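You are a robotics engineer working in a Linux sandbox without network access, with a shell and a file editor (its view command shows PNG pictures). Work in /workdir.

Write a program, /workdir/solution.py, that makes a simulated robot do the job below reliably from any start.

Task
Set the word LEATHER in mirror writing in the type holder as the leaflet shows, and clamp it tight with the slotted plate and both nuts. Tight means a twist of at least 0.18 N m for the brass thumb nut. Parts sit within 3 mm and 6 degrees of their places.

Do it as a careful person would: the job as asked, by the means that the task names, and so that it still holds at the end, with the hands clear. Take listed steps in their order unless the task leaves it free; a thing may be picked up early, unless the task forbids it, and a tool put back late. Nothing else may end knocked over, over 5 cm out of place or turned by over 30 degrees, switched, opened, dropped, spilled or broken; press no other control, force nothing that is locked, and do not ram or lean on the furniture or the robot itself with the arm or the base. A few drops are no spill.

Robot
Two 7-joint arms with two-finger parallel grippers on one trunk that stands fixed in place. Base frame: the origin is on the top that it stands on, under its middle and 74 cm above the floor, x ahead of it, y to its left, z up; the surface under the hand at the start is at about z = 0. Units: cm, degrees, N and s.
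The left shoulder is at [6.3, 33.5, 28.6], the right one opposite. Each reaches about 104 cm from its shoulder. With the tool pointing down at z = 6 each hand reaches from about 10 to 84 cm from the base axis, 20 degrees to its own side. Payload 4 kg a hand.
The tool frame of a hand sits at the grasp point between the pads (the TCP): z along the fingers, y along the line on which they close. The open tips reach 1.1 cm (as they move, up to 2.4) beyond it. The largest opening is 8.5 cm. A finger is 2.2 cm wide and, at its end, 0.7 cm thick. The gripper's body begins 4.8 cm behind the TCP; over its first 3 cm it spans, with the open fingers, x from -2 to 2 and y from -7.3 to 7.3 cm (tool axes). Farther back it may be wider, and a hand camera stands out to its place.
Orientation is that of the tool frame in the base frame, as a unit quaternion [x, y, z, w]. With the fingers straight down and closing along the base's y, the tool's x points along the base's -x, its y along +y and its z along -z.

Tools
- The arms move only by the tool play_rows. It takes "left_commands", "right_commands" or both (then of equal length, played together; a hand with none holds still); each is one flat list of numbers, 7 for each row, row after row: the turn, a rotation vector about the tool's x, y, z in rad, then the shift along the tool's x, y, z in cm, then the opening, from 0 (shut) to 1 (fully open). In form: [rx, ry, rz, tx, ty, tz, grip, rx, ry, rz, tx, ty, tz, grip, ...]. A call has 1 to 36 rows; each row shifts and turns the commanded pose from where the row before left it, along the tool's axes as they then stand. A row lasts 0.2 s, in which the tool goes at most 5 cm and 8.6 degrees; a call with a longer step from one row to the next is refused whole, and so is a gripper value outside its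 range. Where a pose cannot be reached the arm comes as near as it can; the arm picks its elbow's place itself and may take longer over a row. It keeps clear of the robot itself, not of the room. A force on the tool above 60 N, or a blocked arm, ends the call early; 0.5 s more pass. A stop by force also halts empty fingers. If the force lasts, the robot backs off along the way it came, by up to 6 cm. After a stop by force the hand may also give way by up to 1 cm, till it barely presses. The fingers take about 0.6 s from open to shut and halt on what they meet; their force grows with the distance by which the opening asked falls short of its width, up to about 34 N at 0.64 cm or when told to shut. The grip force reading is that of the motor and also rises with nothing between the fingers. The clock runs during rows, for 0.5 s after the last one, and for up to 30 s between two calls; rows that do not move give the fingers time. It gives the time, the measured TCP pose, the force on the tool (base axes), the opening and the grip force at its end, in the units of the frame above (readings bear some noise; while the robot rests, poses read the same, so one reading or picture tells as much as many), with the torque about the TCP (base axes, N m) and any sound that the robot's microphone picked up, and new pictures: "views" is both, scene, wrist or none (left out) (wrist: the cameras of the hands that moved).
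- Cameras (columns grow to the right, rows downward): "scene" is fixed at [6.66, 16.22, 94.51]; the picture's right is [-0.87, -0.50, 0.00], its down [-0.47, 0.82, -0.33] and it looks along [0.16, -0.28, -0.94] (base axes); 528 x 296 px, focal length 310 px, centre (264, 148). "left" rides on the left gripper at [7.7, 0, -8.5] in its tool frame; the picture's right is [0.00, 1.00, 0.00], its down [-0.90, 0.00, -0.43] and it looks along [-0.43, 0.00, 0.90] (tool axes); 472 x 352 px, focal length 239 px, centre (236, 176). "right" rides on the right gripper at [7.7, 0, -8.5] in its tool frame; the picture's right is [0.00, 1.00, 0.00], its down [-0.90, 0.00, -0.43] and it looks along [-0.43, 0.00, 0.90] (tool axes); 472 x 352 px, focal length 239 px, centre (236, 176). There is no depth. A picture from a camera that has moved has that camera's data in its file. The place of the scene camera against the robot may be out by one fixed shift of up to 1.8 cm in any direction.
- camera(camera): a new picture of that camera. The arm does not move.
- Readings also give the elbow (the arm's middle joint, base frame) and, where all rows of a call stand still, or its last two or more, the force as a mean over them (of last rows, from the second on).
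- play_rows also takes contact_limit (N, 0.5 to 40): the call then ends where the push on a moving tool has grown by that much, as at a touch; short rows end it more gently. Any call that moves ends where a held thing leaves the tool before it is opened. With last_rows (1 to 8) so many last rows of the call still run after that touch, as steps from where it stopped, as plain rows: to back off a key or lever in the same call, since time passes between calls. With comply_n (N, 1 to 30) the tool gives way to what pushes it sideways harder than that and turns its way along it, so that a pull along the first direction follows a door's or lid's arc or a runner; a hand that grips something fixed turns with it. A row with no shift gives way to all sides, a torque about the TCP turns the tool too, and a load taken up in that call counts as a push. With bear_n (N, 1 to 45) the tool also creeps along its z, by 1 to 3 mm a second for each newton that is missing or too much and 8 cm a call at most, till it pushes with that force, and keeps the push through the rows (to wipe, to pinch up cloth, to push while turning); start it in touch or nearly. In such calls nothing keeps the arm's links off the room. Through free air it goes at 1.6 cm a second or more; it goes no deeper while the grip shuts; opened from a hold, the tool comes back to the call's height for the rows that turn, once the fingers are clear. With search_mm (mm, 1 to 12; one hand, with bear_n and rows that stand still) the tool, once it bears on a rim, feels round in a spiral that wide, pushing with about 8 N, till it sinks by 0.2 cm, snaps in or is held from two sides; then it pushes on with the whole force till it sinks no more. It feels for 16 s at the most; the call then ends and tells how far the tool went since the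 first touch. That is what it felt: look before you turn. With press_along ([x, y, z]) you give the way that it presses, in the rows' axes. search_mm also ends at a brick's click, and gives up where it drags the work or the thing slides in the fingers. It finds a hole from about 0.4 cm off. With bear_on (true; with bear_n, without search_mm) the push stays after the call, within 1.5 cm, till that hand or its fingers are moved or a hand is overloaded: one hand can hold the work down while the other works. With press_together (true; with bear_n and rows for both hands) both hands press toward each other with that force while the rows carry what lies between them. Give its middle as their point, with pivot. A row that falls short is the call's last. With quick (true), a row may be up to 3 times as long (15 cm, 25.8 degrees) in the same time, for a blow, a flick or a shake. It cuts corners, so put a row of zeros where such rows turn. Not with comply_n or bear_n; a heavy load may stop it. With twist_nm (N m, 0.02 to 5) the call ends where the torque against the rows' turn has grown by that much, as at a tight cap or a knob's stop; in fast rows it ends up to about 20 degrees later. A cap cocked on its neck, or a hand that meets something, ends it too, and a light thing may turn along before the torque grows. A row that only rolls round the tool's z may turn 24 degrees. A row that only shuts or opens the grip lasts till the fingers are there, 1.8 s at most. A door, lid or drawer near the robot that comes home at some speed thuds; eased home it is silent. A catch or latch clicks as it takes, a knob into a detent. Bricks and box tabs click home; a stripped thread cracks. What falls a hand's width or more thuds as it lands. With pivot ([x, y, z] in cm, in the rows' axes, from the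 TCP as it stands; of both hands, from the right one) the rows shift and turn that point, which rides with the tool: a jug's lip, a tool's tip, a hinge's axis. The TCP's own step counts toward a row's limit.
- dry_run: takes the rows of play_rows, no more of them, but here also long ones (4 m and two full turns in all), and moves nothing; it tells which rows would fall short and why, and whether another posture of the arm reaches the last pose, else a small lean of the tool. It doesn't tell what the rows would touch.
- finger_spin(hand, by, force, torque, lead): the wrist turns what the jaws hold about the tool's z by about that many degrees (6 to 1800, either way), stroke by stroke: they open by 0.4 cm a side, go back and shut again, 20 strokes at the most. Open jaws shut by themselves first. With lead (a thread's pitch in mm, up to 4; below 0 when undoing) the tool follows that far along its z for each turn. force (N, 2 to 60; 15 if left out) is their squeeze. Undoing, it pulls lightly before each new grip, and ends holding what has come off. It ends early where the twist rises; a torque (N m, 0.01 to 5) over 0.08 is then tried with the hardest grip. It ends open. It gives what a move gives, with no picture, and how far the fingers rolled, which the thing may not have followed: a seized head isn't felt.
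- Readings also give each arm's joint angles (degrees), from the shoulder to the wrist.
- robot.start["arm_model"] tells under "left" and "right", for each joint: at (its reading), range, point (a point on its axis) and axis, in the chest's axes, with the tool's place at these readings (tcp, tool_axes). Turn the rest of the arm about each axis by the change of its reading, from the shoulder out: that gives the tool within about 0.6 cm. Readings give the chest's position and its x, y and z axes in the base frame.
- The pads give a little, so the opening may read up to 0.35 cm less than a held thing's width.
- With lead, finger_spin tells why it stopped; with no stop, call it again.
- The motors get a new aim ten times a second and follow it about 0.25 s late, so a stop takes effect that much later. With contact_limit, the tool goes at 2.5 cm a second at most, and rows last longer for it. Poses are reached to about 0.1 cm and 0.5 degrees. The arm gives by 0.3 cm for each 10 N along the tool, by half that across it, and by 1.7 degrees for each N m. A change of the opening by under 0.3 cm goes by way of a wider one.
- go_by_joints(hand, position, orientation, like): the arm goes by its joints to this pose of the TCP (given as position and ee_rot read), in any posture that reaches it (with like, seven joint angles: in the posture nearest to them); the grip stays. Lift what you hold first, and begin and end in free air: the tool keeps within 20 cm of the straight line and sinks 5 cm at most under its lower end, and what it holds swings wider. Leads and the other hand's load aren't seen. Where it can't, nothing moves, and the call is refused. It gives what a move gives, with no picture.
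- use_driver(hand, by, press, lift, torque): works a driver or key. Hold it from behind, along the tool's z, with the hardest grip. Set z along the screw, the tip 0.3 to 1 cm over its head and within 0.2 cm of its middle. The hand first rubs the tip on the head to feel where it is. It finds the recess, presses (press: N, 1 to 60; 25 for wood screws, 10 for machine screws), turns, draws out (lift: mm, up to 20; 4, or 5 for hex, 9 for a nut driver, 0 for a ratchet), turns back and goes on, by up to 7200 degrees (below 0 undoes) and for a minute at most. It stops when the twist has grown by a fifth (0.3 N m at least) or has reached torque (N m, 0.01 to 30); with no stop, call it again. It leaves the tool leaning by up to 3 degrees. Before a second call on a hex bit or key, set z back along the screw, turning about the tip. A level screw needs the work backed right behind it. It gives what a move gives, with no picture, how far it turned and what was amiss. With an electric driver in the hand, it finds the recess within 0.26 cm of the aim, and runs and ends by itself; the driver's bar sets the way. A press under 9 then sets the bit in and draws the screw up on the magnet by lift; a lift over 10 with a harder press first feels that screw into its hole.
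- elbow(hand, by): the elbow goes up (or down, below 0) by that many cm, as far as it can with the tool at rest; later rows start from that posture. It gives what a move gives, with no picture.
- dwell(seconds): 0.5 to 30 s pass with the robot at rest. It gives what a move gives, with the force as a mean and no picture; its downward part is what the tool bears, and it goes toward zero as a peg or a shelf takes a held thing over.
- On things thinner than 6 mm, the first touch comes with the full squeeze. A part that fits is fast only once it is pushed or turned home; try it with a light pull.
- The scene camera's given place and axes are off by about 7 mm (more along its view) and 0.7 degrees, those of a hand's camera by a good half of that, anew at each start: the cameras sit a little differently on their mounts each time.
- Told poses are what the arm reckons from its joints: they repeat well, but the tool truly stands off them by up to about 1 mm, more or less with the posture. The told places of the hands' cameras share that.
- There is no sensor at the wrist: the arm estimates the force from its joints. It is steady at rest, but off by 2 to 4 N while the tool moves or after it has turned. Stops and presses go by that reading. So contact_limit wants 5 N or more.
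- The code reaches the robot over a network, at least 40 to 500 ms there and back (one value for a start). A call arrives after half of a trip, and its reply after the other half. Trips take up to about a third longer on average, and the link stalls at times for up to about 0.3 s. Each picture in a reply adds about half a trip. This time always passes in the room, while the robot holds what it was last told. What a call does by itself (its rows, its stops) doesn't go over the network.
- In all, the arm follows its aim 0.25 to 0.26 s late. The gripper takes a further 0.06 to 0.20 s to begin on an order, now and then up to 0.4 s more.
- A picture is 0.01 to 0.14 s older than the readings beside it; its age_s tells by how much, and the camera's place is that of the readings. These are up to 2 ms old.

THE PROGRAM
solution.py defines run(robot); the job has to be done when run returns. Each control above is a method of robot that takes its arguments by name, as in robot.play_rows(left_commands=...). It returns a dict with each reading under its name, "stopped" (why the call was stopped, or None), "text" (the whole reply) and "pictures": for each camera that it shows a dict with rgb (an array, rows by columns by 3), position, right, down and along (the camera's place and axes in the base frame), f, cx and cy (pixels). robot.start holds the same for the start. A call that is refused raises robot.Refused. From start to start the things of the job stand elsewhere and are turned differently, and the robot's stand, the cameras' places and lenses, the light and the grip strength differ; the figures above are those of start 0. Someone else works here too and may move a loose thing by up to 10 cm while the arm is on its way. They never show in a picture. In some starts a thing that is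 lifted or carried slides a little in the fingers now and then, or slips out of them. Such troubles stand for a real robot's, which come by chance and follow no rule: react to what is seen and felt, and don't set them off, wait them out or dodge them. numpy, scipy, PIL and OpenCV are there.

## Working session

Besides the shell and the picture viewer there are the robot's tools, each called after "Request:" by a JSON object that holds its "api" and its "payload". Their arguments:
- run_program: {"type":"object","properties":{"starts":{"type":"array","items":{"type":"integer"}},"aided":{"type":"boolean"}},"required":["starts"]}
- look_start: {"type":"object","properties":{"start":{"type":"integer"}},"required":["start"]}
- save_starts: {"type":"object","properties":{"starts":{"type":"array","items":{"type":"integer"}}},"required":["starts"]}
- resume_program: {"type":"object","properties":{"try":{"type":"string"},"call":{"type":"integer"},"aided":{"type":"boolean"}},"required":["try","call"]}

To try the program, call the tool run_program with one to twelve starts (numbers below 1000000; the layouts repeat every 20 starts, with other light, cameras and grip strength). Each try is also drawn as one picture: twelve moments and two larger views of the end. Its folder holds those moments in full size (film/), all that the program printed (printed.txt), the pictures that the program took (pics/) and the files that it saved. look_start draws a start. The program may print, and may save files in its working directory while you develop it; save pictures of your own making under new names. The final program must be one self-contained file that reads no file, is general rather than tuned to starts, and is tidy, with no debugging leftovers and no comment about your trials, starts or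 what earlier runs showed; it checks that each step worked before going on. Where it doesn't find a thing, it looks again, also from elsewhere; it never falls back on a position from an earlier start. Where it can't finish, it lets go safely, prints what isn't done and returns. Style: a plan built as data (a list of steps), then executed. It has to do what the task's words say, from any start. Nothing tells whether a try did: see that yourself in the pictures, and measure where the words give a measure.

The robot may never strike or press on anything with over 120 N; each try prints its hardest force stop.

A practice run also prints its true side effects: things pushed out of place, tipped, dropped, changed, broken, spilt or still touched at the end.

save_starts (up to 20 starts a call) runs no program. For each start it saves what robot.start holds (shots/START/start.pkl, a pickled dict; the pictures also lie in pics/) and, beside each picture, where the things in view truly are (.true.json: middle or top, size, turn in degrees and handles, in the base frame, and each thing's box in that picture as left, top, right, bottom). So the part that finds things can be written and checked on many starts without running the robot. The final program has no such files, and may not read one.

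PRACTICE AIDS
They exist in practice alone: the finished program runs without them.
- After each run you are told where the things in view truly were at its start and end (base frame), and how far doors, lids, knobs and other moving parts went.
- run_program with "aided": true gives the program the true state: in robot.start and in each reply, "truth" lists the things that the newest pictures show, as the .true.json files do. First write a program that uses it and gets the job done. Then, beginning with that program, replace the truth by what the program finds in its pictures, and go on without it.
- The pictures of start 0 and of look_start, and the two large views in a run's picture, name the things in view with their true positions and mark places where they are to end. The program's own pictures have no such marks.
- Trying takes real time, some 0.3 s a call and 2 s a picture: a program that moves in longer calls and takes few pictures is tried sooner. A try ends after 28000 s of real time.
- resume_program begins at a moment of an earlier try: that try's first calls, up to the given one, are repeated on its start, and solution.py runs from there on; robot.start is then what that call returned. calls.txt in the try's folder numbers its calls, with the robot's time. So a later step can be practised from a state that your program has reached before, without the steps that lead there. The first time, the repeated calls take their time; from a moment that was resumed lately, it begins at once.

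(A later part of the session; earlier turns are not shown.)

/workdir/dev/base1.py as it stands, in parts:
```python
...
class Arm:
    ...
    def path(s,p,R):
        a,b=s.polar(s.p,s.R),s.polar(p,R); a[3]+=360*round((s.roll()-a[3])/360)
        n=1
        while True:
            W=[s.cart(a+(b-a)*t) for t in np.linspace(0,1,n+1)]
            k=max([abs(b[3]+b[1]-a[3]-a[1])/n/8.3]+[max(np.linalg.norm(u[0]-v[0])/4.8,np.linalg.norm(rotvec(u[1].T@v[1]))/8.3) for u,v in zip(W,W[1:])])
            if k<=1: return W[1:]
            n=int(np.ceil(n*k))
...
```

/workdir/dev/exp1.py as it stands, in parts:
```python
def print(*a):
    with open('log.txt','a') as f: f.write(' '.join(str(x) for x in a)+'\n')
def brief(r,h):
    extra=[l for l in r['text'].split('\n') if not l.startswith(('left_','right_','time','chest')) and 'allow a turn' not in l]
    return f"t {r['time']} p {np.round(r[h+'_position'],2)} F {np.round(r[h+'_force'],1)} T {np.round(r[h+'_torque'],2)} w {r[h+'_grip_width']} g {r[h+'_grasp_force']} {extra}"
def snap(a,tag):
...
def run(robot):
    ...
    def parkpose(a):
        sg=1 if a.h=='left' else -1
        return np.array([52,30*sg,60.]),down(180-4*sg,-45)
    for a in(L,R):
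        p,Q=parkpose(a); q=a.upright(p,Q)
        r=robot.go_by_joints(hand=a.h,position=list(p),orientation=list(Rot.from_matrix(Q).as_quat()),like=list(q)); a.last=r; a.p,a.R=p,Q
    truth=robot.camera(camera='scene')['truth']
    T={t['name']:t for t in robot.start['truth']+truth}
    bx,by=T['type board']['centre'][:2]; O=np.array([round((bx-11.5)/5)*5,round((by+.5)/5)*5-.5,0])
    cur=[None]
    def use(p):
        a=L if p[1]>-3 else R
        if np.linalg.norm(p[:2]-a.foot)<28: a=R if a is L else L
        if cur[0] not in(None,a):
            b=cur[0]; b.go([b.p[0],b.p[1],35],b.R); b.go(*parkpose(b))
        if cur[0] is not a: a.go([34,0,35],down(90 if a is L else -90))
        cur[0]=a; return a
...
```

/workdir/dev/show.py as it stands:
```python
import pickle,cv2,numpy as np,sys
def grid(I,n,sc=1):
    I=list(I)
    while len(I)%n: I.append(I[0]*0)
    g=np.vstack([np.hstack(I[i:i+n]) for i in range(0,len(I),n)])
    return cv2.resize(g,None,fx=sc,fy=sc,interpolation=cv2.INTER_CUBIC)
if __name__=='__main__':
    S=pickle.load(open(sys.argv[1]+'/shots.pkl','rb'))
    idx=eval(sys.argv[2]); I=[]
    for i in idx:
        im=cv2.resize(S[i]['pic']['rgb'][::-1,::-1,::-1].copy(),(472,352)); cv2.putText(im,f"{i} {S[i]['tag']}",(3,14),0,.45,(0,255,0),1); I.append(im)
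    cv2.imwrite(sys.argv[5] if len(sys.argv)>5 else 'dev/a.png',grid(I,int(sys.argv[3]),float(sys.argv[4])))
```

View /workdir/dev/a.png

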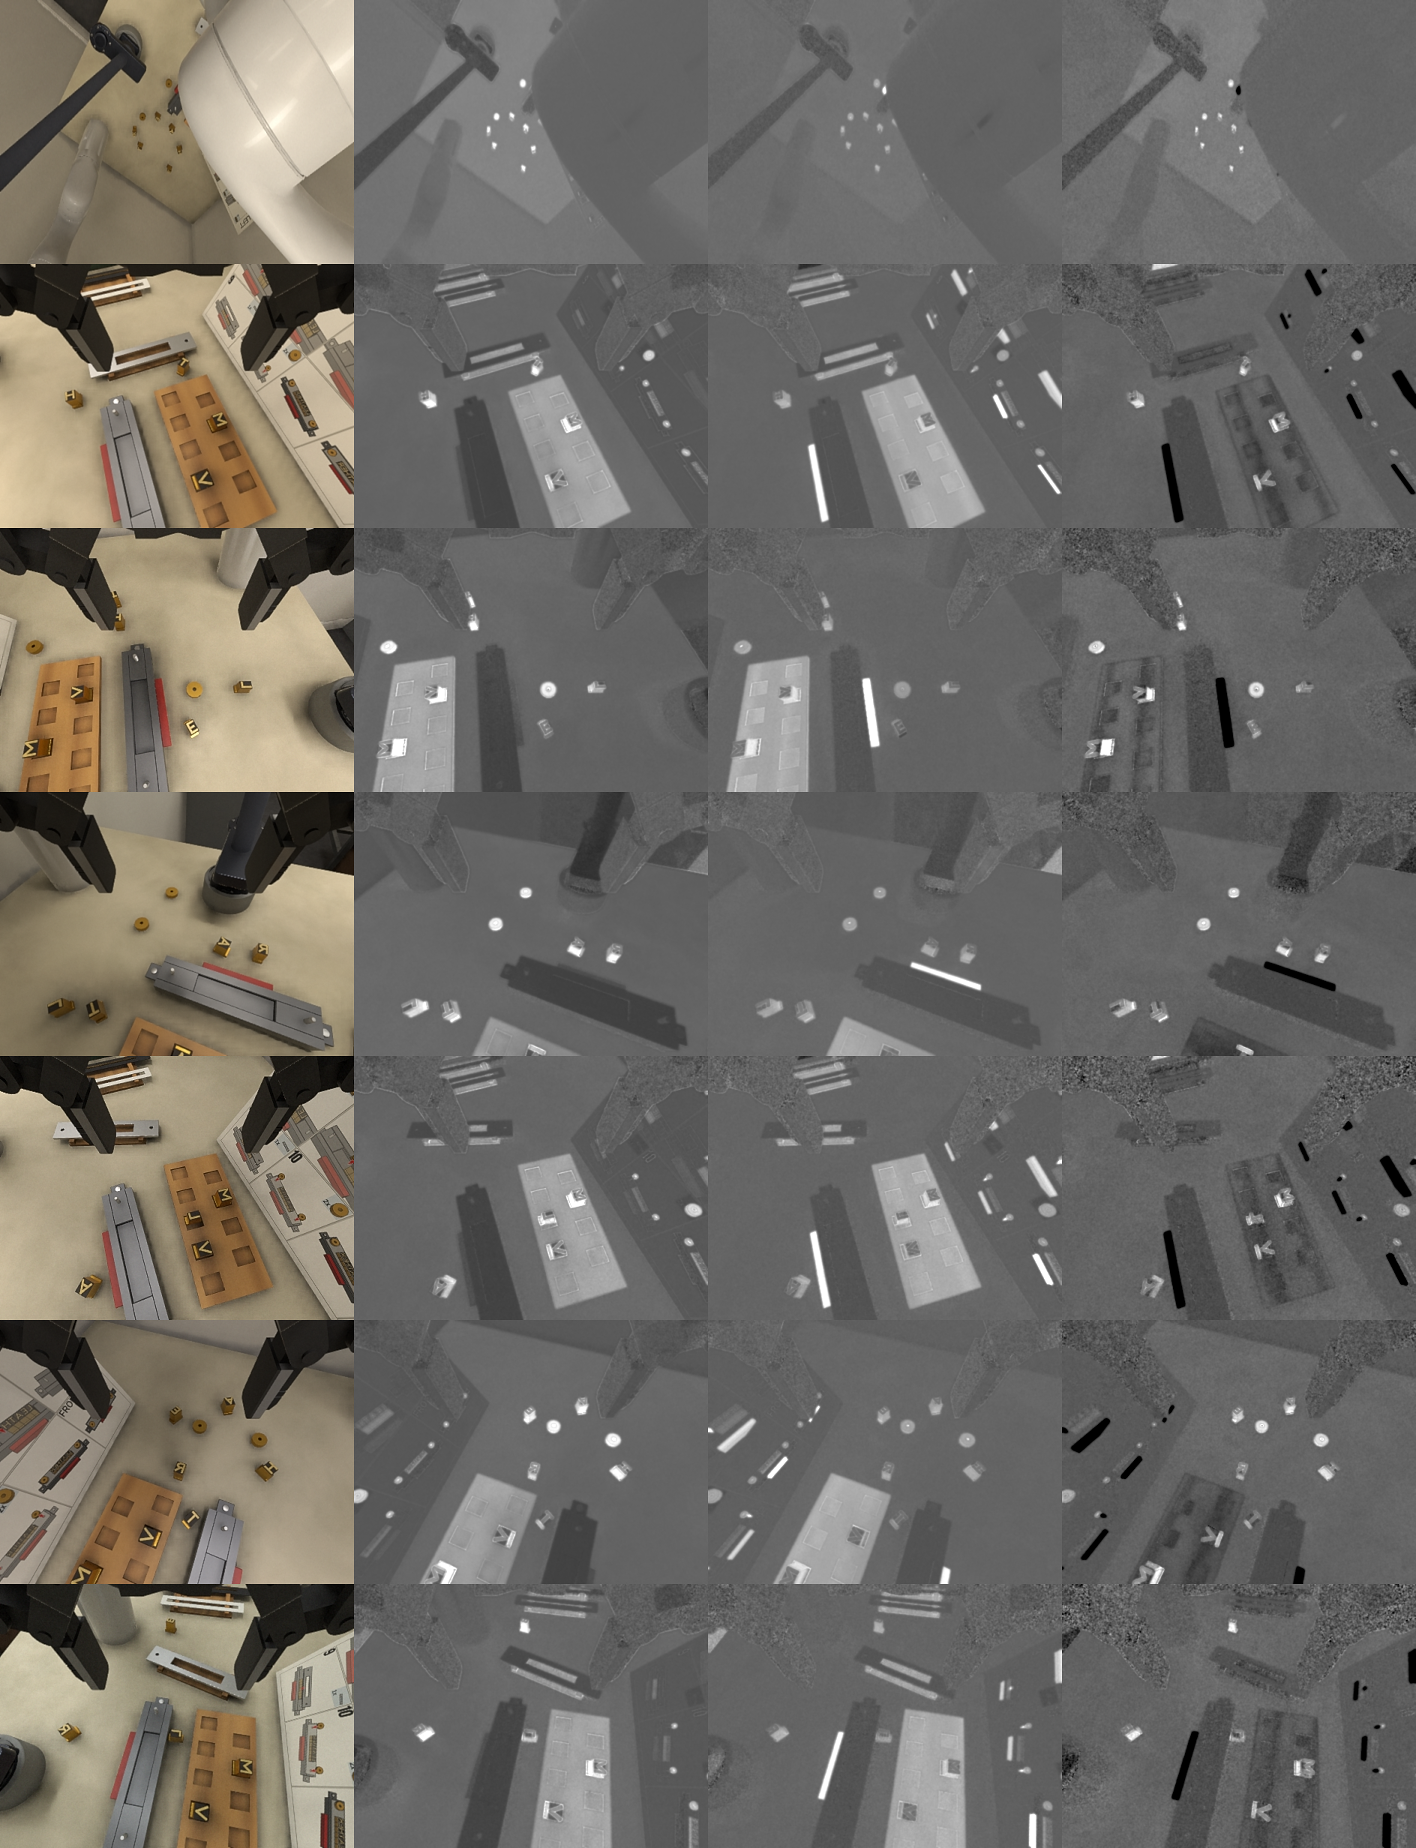

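```bash
mkdir -p /workdir/src && cd /workdir && cat > src/a_geometry.py <<'EOF'
"""Set LEATHER in mirror writing in the type holder; clamp it with the plate and both nuts.

Units are cm and degrees. A pose is a 4 x 4 matrix. The holder's frame has X along the word
toward its first letter, Y away from the red bar and Z up; a type that is set has the same axes.
"""
from dataclasses import dataclass
from functools import lru_cache
from itertools import combinations, product

import cv2
import numpy as np
from numpy.linalg import inv, norm
from scipy.optimize import least_squares, minimize
from scipy.spatial.transform import Rotation


# ------------------------------------------------------------------------------- geometry

def turn(x=0, y=0, z=0):
    """The pose that is turned by this rotation vector."""
    pose = np.eye(4)
    pose[:3, :3] = cv2.Rodrigues(np.radians([x, y, z]))[0]
    return pose


def shift(x=0, y=0, z=0):
    pose = np.eye(4)
    pose[:3, 3] = x, y, z
    return pose


def nudge(six):
    return shift(*six[:3]) @ turn(*six[3:6])


def flat(x, y, z=0, yaw=0):
    return shift(x, y, z) @ turn(z=yaw)


def angles(pose):
    return Rotation.from_matrix(pose[:3, :3]).as_rotvec(degrees=True)


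def heading(pose):
    return np.degrees(np.arctan2(pose[1, 0], pose[0, 0]))


def lean(pose):
    return np.degrees(np.arccos(np.clip(pose[2, 2], -1, 1)))


def put(pose, points):
    """Points given in the pose's frame, in the frame that the pose is given in."""
    return np.asarray(points, float) @ pose[:3, :3].T + pose[:3, 3]


def apart(a, b):
    """The level distance between two points."""
    return norm(np.asarray(a)[:2] - np.asarray(b)[:2])


SIGNS = np.array(list(product((-1, 1), repeat=3)), float)


@dataclass
class Box:
    pose: np.ndarray
    half: np.ndarray

    def at(self, pose):
        return Box(pose @ self.pose, self.half)

    def corners(self):
        return put(self.pose, SIGNS * self.half)

    def distance(self, points):
        """Signed distance from the surface."""
        out = abs((points - self.pose[:3, 3]) @ self.pose[:3, :3]) - self.half
        return norm(np.maximum(out, 0), axis=-1) + np.minimum(out.max(-1), 0)

    def entry(self, eye, points, margin=0.0):
        """Where the rays from the eye enter the box: 1 at the points, inf where they miss."""
        back = inv(self.pose)
        start = put(back, eye)
        rays = put(back, points) - start + 1e-9
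        a, b = (-self.half - margin - start) / rays, (self.half + margin - start) / rays
        near, far = np.minimum(a, b).max(-1), np.maximum(a, b).min(-1)
        return np.where((near < far) & (far > 0), near, np.inf)


def box(x, y, z):
    """A box from its span along each axis; a single number spans both sides of zero."""
    spans = np.array([s if np.ndim(s) else (-s, s) for s in (x, y, z)], float)
    return Box(shift(*spans.mean(1)), abs(spans[:, 1] - spans[:, 0]) / 2)


def line(a, b, spacing=0.3):
    """Points along a straight edge, each followed by the edge's direction."""
    a, b = np.array(a, float), np.array(b, float)
    length = norm(b - a)
    count = int(np.clip(length / spacing, 2, 30))
    share = (np.arange(count) + 1) / (count + 1)
    return np.c_[a + share[:, None] * (b - a), np.tile((b - a) / length, (count, 1))]


def circle(centre, radius, count):
    a = np.arange(count) * 2 * np.pi / count
    return np.c_[centre + radius * np.c_[np.cos(a), np.sin(a), 0 * a], -np.sin(a), np.cos(a), 0 * a]


def silhouette(boxes, eye, spacing=0.3):
    """Edge points on the outline that the boxes together show to the eye."""
    edges = []
    for one in boxes:
        local, corners = put(inv(one.pose), eye), one.corners()
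        for i, j in combinations(range(8), 2):
            shared = SIGNS[i] == SIGNS[j]
            if shared.sum() == 2 and (local * SIGNS[i] > one.half)[shared].sum() == 1:
                edge = line(corners[i], corners[j], spacing)
                for other in boxes:
                    if other is not one:
                        edge = edge[np.isinf(other.entry(eye, edge[:, :3], 0.03))]
                edges.append(edge)
    return np.vstack(edges)
EOF
cat > dev/t5.py <<'EOF'
import sys,pickle,time; sys.path.insert(0,'src')
from a_geometry import *
from show import grid
np.set_printoptions(precision=3,suppress=True,linewidth=170)
CAMERA=shift(7.69,0,-8.48)@turn(z=90)@turn(x=-25.5)
BODY=[box(10.5,2.4,(0,2.23)),box(12.7,1.2,(0,.4))]; BAR=box(5,(-3.6,-2.4),(0,1.5))
class View:
    def __init__(s,p,mount,w=8.5):
        s.told=np.eye(4); s.told[:3]=np.c_[Rotation.from_matrix(np.c_[p['right'],p['down'],p['along']]).as_matrix(),p['position']]
        s.mount=mount; s.tool=s.told@inv(CAMERA); s.f=p['f']; s.c=np.array([p['cx']-.5,p['cy']-.5]); s.rgb=p['rgb'].astype(np.float32)
        l=np.log(cv2.GaussianBlur(s.rgb,(0,0),.7)+8); s.hue=l[...,:2]-l[...,1:]
        s.clear=np.zeros(s.rgb.shape[:2],np.float32); s.clear[3:-3,3:-3]=1
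        for sg in(-1,1):
            u=s.pixels(put(inv(CAMERA),[[1.5,sg*(w/2-.3),2.6],[1.5,sg*(w/2+1.6),2.6],[2,sg*(w/2+2.5),-1.],[2,sg*9,-4],[-2,sg*(w/2-2),-4],[-1.5,sg*(w/2-.3),2.6]]))
            cv2.fillConvexPoly(s.clear,cv2.convexHull(u.astype(np.int32)),0)
    @property
    def pose(s): return s.told@s.mount
    def pixels(s,q): return q[...,:2]/np.maximum(q[...,2:],.1)*s.f+s.c
    def project(s,X): return s.pixels(put(inv(s.pose),X))
    def patch(s,im,pose,nx,ny,res):
        a,b=np.meshgrid(np.arange(-nx,nx+1)*res,np.arange(-ny,ny+1)*res)
        return sample(im,s.project(put(pose,np.dstack([a,b,0*a]))))
def sample(im,u):
    sh=u.shape[:-1]; u=u.reshape(sh[0],-1,2).astype(np.float32)
    return cv2.remap(im,u,None,cv2.INTER_LINEAR).reshape(sh+im.shape[2:])
def find_edges(im,u,n,reach,least):
    s=np.arange(-reach-1,reach+1.01,.25); t=n[:,::-1]*[1,-1]
    pr=sample(im,u[:,None,None]+s[:,None,None]*n[:,None,None]+np.array([-1,0,1])[:,None]*t[:,None,None]).mean(2)
    g=norm(pr[:,4:]-pr[:,:-4],axis=2); s=s[2:-2]
    peak=np.pad((g[:,1:-1]>=g[:,2:])&(g[:,1:-1]>=g[:,:-2]),((0,0),(1,1)))
    k=(np.minimum(g,4*least+.2*g)*np.exp(-.5*(s/reach)**2)*peak).argmax(1); top=g[np.arange(len(k)),k]
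    w=np.clip(g-.4*top[:,None],0,None)*(abs(s-s[k][:,None])<1.01)
    return (w*s).sum(1)/(w.sum(1)+1e-9),(k>0)&(top>least)
def holder_edges(eye):
    a=silhouette(BODY,eye); a=a[BAR.entry(eye,a[:,:3],.1)>1.0]
    b=silhouette([BAR],eye); b=b[BODY[0].entry(eye,b[:,:3],-.02)>1]
    return np.vstack([a,b])
def fit(views,outline,pose,doubt,reaches,mount_doubt=None,dbg=None):
    sigma=np.r_[doubt,mount_doubt if mount_doubt is not None else [1e-6]*6]; x=np.zeros(12)
    seen=lambda v,x:inv(v.pose@nudge(x[6:]))@pose@nudge(x)
    for reach in reaches:
        J,r,n_all=[],[],0; D=[]
        for v in views:
            T=seen(v,x); e=outline(inv(T)[:3,3]); u=v.pixels(put(T,e[:,:3])); k=sample(v.clear,u)>.99; e,u=e[k],u[k]
            if not len(e): continue
            t=v.pixels(put(T,e[:,:3]+.01*e[:,3:]))-u; n=t[:,::-1]*[-1,1]/norm(t,axis=1,keepdims=True)
            d,ok=find_edges(v.hue,u,n,reach,.025) if reach>2.5 else find_edges(v.rgb,u,n,reach,8)
            j=np.array([((v.pixels(put(seen(v,x+1e-3*s),e[:,:3]))-u)*n).sum(1)*1e3 for s in np.eye(12)]).T
            J.append(j[ok]); r.append(d[ok]); n_all+=len(e); D.append((u,u+d[:,None]*n,ok))
        J,r=np.vstack(J),np.hstack(r); dx=np.zeros(12)
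        for sc in (1,.7,.5,.35,.25,.25):
            w=1/(1+((J@dx-r)/(sc*reach))**2)**2/1.**2
            dx=np.linalg.solve(J.T@(J*w[:,None])+np.diag(sigma**-2.),J.T@(w*r)-x/sigma**2)
        x+=dx
    if dbg is not None: dbg+=D
    return pose@nudge(x),nudge(x[6:]),(abs(J@dx-r)<.8).sum()/n_all,np.median(abs(J@dx-r))
def six(T): return np.r_[T[:3,3],angles(T)]
if __name__=='__main__':
    CAL={}
    for st in (20,21,24,26,27,31,32,35,37,38,39):
        S=pickle.load(open(f'runs/007_start{st}/shots.pkl','rb'))
        import json
        b=[t for t in json.load(open(f'shots/{st%20}/pics/000_scene.true.json'))['things'] if t['name']=='type board'] or [dict(centre=[41.5,4.5])]
        bx,by=b[0]['centre'][:2]; O=flat(round((bx-11.5)/5)*5,round((by+.5)/5)*5-.5,0,-90)
        for h in('left','right'):
            V=[View(s['pic'],np.eye(4)) for s in S if s['hand']==h and s['tag']=='holder']; D=[]; t=time.time()
            H,M,share,med=fit(V,holder_edges,O@flat(.3,-.3,0,1.5),[1,1,.03,.03,.03,3],(14,10,6,4,3,2,1.5,1.5),[.4]*6,D)
            print(st,h,six(inv(O)@H),six(M),round(share,2),round(med,2),round(time.time()-t,1)); CAL[st,h]=M,H
            for v in V: v.mount=M
            print('     ',*[six(inv(H)@fit([v],holder_edges,H,[.2,.2,.1,.05,.05,.5],(3,2,1.5))[0])[[0,1,2,5]].round(2) for v in V])
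            if st==32 and h=='left':
                I=[]
                for v,(u,m,ok) in zip(V,D):
                    im=cv2.resize(v.rgb[...,::-1].astype(np.uint8),None,fx=2,fy=2)
                    for a,b,o in zip(u,m,ok): cv2.circle(im,tuple(np.round(a*2+.5).astype(int).tolist()),1,(0,255,0) if o and norm(a-b)<.8 else (0,0,255),-1)
                    I.append(im[::-1,::-1])
                cv2.imwrite('dev/a.png',grid(I[:4],2))
    pickle.dump(CAL,open('dev/cal007.pkl','wb'))
EOF
python dev/t5.py
```

```text
20 left [-0.031  0.016  0.007 -0.001  0.     0.118] [-0.08  -0.442 -0.39  -0.331  0.055 -0.216] 0.92 0.2 0.1
      [-0.01  0.   -0.01  0.04] [ 0.02  0.01  0.02 -0.06] [ 0.07  0.    0.03 -0.01] [ 0.01 -0.01  0.03  0.02] [-0.02  0.01  0.    0.02]
20 right [ 0.318 -0.067 -0.007  0.001 -0.009 -0.381] [ 0.324 -0.131 -0.281  0.118  0.243  0.347] 0.92 0.19 0.1
      [ 0.01  0.02 -0.03  0.09] [-0.01 -0.01  0.02  0.09] [-0.05  0.    0.03  0.03] [-0.07  0.02  0.03 -0.03] [-0.   -0.    0.03 -0.07]
21 left [-0.11   0.052  0.01   0.     0.004  0.07 ] [-0.095  0.441  0.186  0.021  0.403  0.201] 0.86 0.2 0.1
      [ 0.01  0.01 -0.02 -0.05] [ 0.    0.    0.01 -0.02] [0.05 0.   0.05 0.02] [0.01 0.01 0.04 0.08] [-0.01  0.03  0.03  0.05]
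21 right [-0.06  -0.143 -0.016  0.001  0.005 -0.516] [0.533 0.604 0.133 0.073 0.057 0.187] 0.88 0.2 0.1
      [ 0.01 -0.   -0.   -0.08] [-0.01  0.01 -0.01  0.04] [ 0.01 -0.    0.    0.06] [-0.    0.   -0.03  0.11] [-0.02  0.    0.03  0.02]
24 left [-0.027  0.023 -0.005  0.001 -0.001  0.151] [-0.319  0.148 -0.71   0.605 -0.262  0.173] 0.75 0.24 0.1
      [ 0.02  0.   -0.01  0.02] [-0.01  0.    0.02  0.04] [-0.01  0.    0.02 -0.01] [-0.   -0.01  0.   -0.08] [-0.01  0.04  0.02  0.24]
24 right [-0.04  -0.075 -0.006  0.     0.004 -0.186] [ 0.013 -0.003 -0.326 -0.077 -0.002  0.188] 0.91 0.18 0.1
      [ 0.02  0.   -0.03 -0.09] [-0.01  0.02 -0.04  0.03] [ 0.02  0.   -0.02  0.02] [-0.01 -0.04 -0.02  0.08] [-0.    0.    0.    0.05]
26 left [-0.069  0.142  0.012  0.001 -0.001 -0.082] [-0.148 -0.264  0.396  0.302  0.285  0.258] 0.87 0.18 0.1
      [ 0.02  0.   -0.   -0.  ] [-0.    0.01 -0.01 -0.04] [ 0.03 -0.    0.04  0.01] [-0.01 -0.02 -0.02  0.  ] [-0.01  0.01  0.01  0.04]
26 right [ 0.09   0.003 -0.006  0.002  0.005 -0.278] [-0.077 -0.092  0.053  0.571 -0.035  0.145] 0.91 0.16 0.1
      [ 0.03 -0.01  0.01 -0.06] [-0.    0.01  0.01  0.01] [-0.01 -0.    0.01  0.04] [ 0.   -0.03 -0.04  0.12] [-0.01  0.    0.01  0.02]
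27 left [ 0.065  0.012  0.007  0.001 -0.002 -0.13 ] [-0.292 -0.218  0.059  0.256  0.452  0.313] 0.82 0.2 0.1
      [ 0.01  0.   -0.    0.07] [-0.    0.01  0.02  0.01] [-0.03 -0.01 -0.02 -0.07] [ 0.01 -0.01  0.01 -0.05] [-0.05  0.03  0.05  0.01]
27 right [-0.155  0.1   -0.004  0.002  0.007 -0.129] [ 0.212  0.169  0.422  0.187  0.075 -0.055] 0.91 0.18 0.1
      [-0.   -0.    0.01 -0.07] [0.01 0.01 0.   0.05] [-0.01 -0.   -0.    0.04] [-0.01 -0.02 -0.04  0.14] [ 0.01  0.    0.03 -0.01]
31 left [-0.071  0.103  0.007  0.001 -0.001  0.082] [ 0.024 -0.193  0.101  0.124  0.353  0.255] 0.91 0.15 0.1
      [ 0.01 -0.   -0.    0.01] [ 0.01  0.02 -0.01 -0.06] [-0.01 -0.    0.02  0.01] [-0.04 -0.02 -0.02  0.01] [-0.    0.01 -0.   -0.02]
31 right [ 0.06   0.    -0.003  0.002  0.001  0.154] [ 0.349 -0.046  0.381  0.289 -0.231  0.065] 0.88 0.19 0.1
      [ 0.    0.   -0.   -0.04] [ 0.    0.02 -0.    0.04] [-0.03 -0.    0.02 -0.  ] [-0.02 -0.03 -0.04  0.08] [ 0.01 -0.    0.01 -0.01]
32 left [ 0.053  0.017  0.01   0.001 -0.006 -0.025] [-0.294 -0.466 -0.141 -0.306 -0.281  0.04 ] 0.91 0.16 0.1
      [ 0.01  0.   -0.    0.04] [-0.01  0.    0.02  0.04] [ 0.05  0.    0.02 -0.01] [ 0.01 -0.01 -0.   -0.02] [-0.01  0.01  0.01 -0.01]
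32 right [-0.168  0.024  0.006  0.001  0.003  0.063] [ 0.518 -0.176 -0.362 -0.091  0.083  0.112] 0.94 0.19 0.1
      [-0.    0.   -0.01 -0.04] [-0.01  0.02  0.01  0.02] [-0.01  0.01  0.06 -0.01] [-0.   -0.03 -0.04  0.04] [ 0.01  0.02  0.03 -0.01]
35 left [-0.059  0.03   0.003  0.001  0.002 -0.178] [ 0.205 -0.195  0.258  0.203  0.061  0.033] 0.87 0.18 0.1
      [ 0.01  0.   -0.01 -0.02] [-0.01  0.01  0.02  0.08] [ 0.05  0.    0.05 -0.01] [ 0.01 -0.01 -0.    0.03] [-0.02  0.01  0.01  0.04]
35 right [ 0.114  0.137 -0.01   0.001  0.001 -0.558] [-0.01   0.081  0.582  0.024 -0.154  0.255] 0.93 0.16 0.1
      [ 0.01  0.   -0.   -0.07] [-0.01  0.01  0.    0.07] [ 0.02 -0.   -0.01  0.03] [-0.01 -0.01 -0.04  0.04] [-0.01  0.    0.03  0.  ]
37 left [-0.002  0.028  0.01   0.     0.     0.021] [-0.216 -0.304  0.562 -0.136  0.586 -0.003] 0.84 0.18 0.1
      [ 0. -0. -0.  0.] [0.01 0.02 0.   0.  ] [ 0.02  0.    0.01 -0.02] [-0.   -0.02  0.    0.03] [-0.03  0.02  0.02  0.03]
37 right [-0.139 -0.002  0.003  0.002  0.005 -0.009] [ 0.021  0.219  0.56  -0.056 -0.515 -0.136] 0.9 0.21 0.1
      [ 0.    0.    0.   -0.15] [-0.    0.01  0.01  0.06] [-0.04 -0.    0.02 -0.03] [-0.   -0.01 -0.01  0.04] [0.01 0.01 0.03 0.02]
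38 left [-0.071  0.004  0.011  0.001  0.002 -0.044] [-0.545  0.219  0.018 -0.295  0.289 -0.018] 0.88 0.17 0.1
      [ 0.    0.01 -0.01  0.04] [ 0.   -0.    0.01  0.02] [ 0.08  0.    0.05 -0.03] [-0.   -0.01 -0.01  0.11] [-0.03  0.    0.   -0.03]
38 right [ 0.038  0.124  0.004  0.001  0.003 -0.328] [-0.535 -0.155  0.279  0.017 -0.12  -0.013] 0.89 0.2 0.1
      [ 0.   -0.    0.01 -0.09] [ 0.    0.01 -0.01  0.14] [-0.02  0.    0.01  0.01] [-0.   -0.05 -0.05 -0.04] [0.   0.   0.01 0.04]
39 left [ 0.018 -0.025  0.004 -0.     0.002 -0.011] [-0.439 -0.125 -0.08   0.203  0.013 -0.267] 0.92 0.16 0.1
      [-0.    0.   -0.01  0.02] [ 0.01  0.01 -0.01 -0.01] [ 0.02  0.01  0.03 -0.  ] [ 0.   -0.03 -0.    0.02] [-0.01  0.01  0.   -0.01]
39 right [-0.015  0.068 -0.004  0.002  0.001  0.317] [ 0.175  0.411  0.25   0.562 -0.307 -0.173] 0.91 0.24 0.1
      [-0.03 -0.01  0.01  0.08] [ 0.02  0.02  0.   -0.06] [-0.01 -0.01 -0.01 -0.01] [ 0.01 -0.04 -0.07 -0.02] [ 0.02  0.02 -0.01 -0.13]
```

View /workdir/dev/a.png

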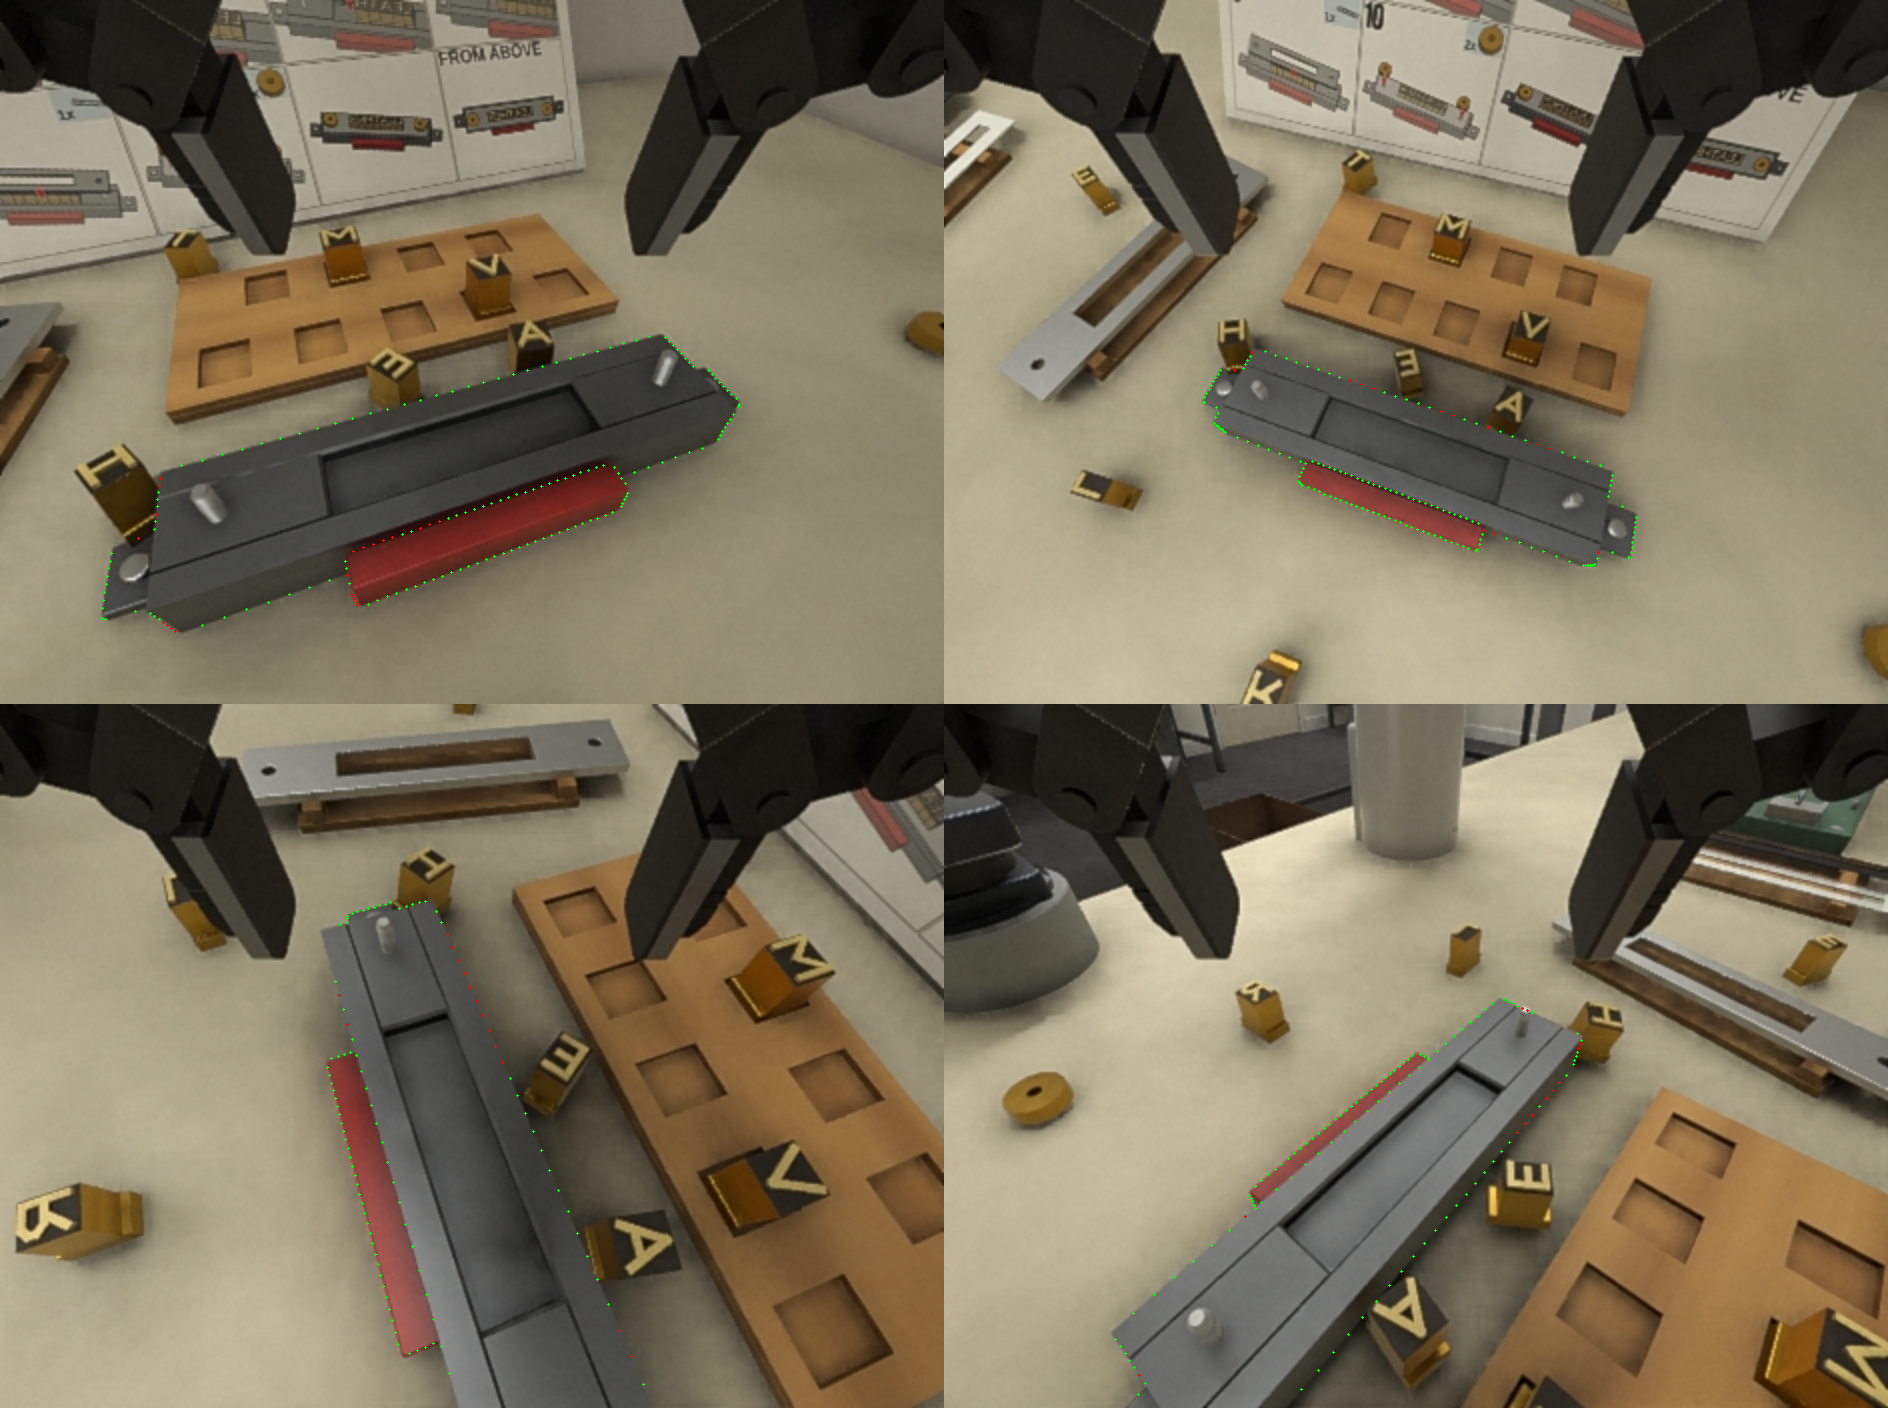

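```bash
cd /workdir && cat > dev/t6.py <<'EOF'
from t5 import *
import json
CAL=pickle.load(open('dev/cal007.pkl','rb')); P={}
for (st,h),(M,H) in CAL.items():
    S=pickle.load(open(f'runs/007_start{st}/shots.pkl','rb'))
    extra=[t for t in json.load(open(f'shots/{st%20}/pics/000_scene.true.json'))['things'] if t['name'][:8] in('letter m','letter v')]
    for s in S:
        if s['hand']!=h or s['tag']=='over': continue
        v=View(s['pic'],M)
        for t in s['truth']+extra:
            if not t['name'].startswith('letter') or t['tilt']: continue
            c=t['centre']; T=flat(c[0],c[1],c[2]+1.35,t['yaw']); e=v.pose[:3,3]-T[:3,3]
            if norm(e)>32 or e[2]<.85*norm(e) or v.patch(v.clear,T,2,2,.7).min()<1: continue
            P.setdefault(t['name'][7],[]).append((norm(e),v.patch(v.rgb,T,70,70,.02)))
I=[]
for ch,L in P.items():
    L.sort(key=lambda a:a[0]); L=[a[1] for a in L[:25]]; m=L[0]
    for it in range(3):
        W=[];A=[]
        for a in L:
            r=cv2.matchTemplate(a[...,0],m[20:-20,25:-25,0].copy(),cv2.TM_CCOEFF_NORMED); x,y=cv2.minMaxLoc(r)[3]
            w=np.float32([[1,0,x],[0,1,y]])
            try: w=cv2.findTransformECC(m[20:-20,25:-25,0].copy(),a[...,0].copy(),w,cv2.MOTION_EUCLIDEAN)[1]
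            except cv2.error: continue
            W.append(np.vstack([w,[0,0,1]])@[[1,0,-25],[0,1,-20],[0,0,1]]); A.append(a)
        Wm=inv(np.mean(W,0)); m=np.mean([cv2.warpAffine(a,(w@Wm)[:2],(141,141),flags=cv2.WARP_INVERSE_MAP|1,borderMode=1) for a,w in zip(A,W)],0)
    print(ch,len(L),m[70,30:110:3,0].round())
    im=cv2.resize(m[::-1,:,::-1].clip(0,255).astype(np.uint8),None,fx=3,fy=3,interpolation=cv2.INTER_CUBIC)
    for a in range(-5,6):
        for b in range(-5,6): cv2.circle(im,(211+a*30,211+b*30),2 if a==0 or b==0 else 1,(255,80,0),-1)
    I.append(im)
cv2.imwrite('dev/a.png',grid(I,4))
# fingers
S=pickle.load(open('runs/009_start10/shots.pkl','rb')); O=flat(30,4.5,0,-90)
V=[View(s['pic'],np.eye(4),s['w']) for s in S if s['hand']=='left' and s['tag'].split()[0] in('final','set','hover')]
H,M,share,med=fit(V,holder_edges,O,[1,1,.03,.03,.03,3],(14,10,6,4,3,2,1.5,1.5),[.4]*6); print(six(inv(O)@H),six(M),share)
I=[]
for i,x in((0,1.1),(0,1.9),(56,1.1),(78,1.1),(78,1.9),(2,1.1)):
    v=View(S[i]['pic'],M); T=v.tool@shift(x,0,-2)@turn(y=90)@turn(z=90); print(S[i]['w'],T[:3,:3].T@v.tool[:3,:3])
    im=(255*(v.patch(v.rgb,T,400,250,.02)/255)**.5)[...,::-1].astype(np.uint8).copy()
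    for a in range(-8,9):
        for b in range(-5,6): cv2.circle(im,(400+a*50,250+b*50),3 if a==0 or b==2 else 2,(255,80,0),-1)
    I.append(im)
cv2.imwrite('dev/b.png',grid(I,2))
EOF
python dev/t6.py | head -12
```

```text
e 25 [130. 129. 118.  96.  74.  68.  86. 134. 188. 205. 205. 204. 204. 204. 204. 203. 203. 203. 204. 204. 204. 196. 160. 103.  82.  88.  94.]
v 25 [ 48.  48.  47.  53.  77. 119. 160. 180. 182. 175. 143.  92.  56.  48.  69. 111. 153. 173. 176. 167. 135.  89.  57.  46.  45.  47.  55.]
m 25 [165. 172. 165. 130.  94.  76.  84. 113. 143. 163. 170. 167. 155. 140. 137. 150. 167. 171. 165. 145. 116.  90.  77.  97. 132. 162. 173.]
t 16 [ 98.  87.  70.  56.  48.  47.  47.  47.  49.  63.  91. 131. 160. 167. 160. 129.  90.  62.  48.  46.  46.  46.  47.  53.  65.  79.  90.]
a 25 [ 68.  58.  56.  57.  69. 106. 162. 192. 198. 194. 162. 107.  68.  58.  66. 101. 159. 191. 197. 193. 162. 103.  67.  56.  55.  58.  73.]
h 22 [106. 126. 162. 181. 185. 184. 183. 183. 184. 184. 183. 183. 183. 183. 183. 183. 183. 183. 182. 182. 183. 184. 182. 169. 136. 102.  90.]
r 22 [119. 102.  82.  73.  75.  91. 114. 146. 176. 190. 198. 200. 201. 202. 201. 199. 198. 197. 197. 197. 199. 201. 199. 187. 154. 122. 113.]
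l 25 [111. 111. 109. 101.  84.  69.  59.  55.  54.  54.  54.  54.  54.  54.  54.  61.  86. 128. 170. 186. 182. 156. 118. 101. 104. 110. 114.]
[-0.021  0.01  -0.002  0.003  0.002  0.035] [ 0.018 -0.131 -0.336 -0.194 -0.211 -0.025] 0.8698795180722891
3.43 [[ 0.  1. -0.]
 [ 0.  0.  1.]
 [ 1.  0.  0.]]
```

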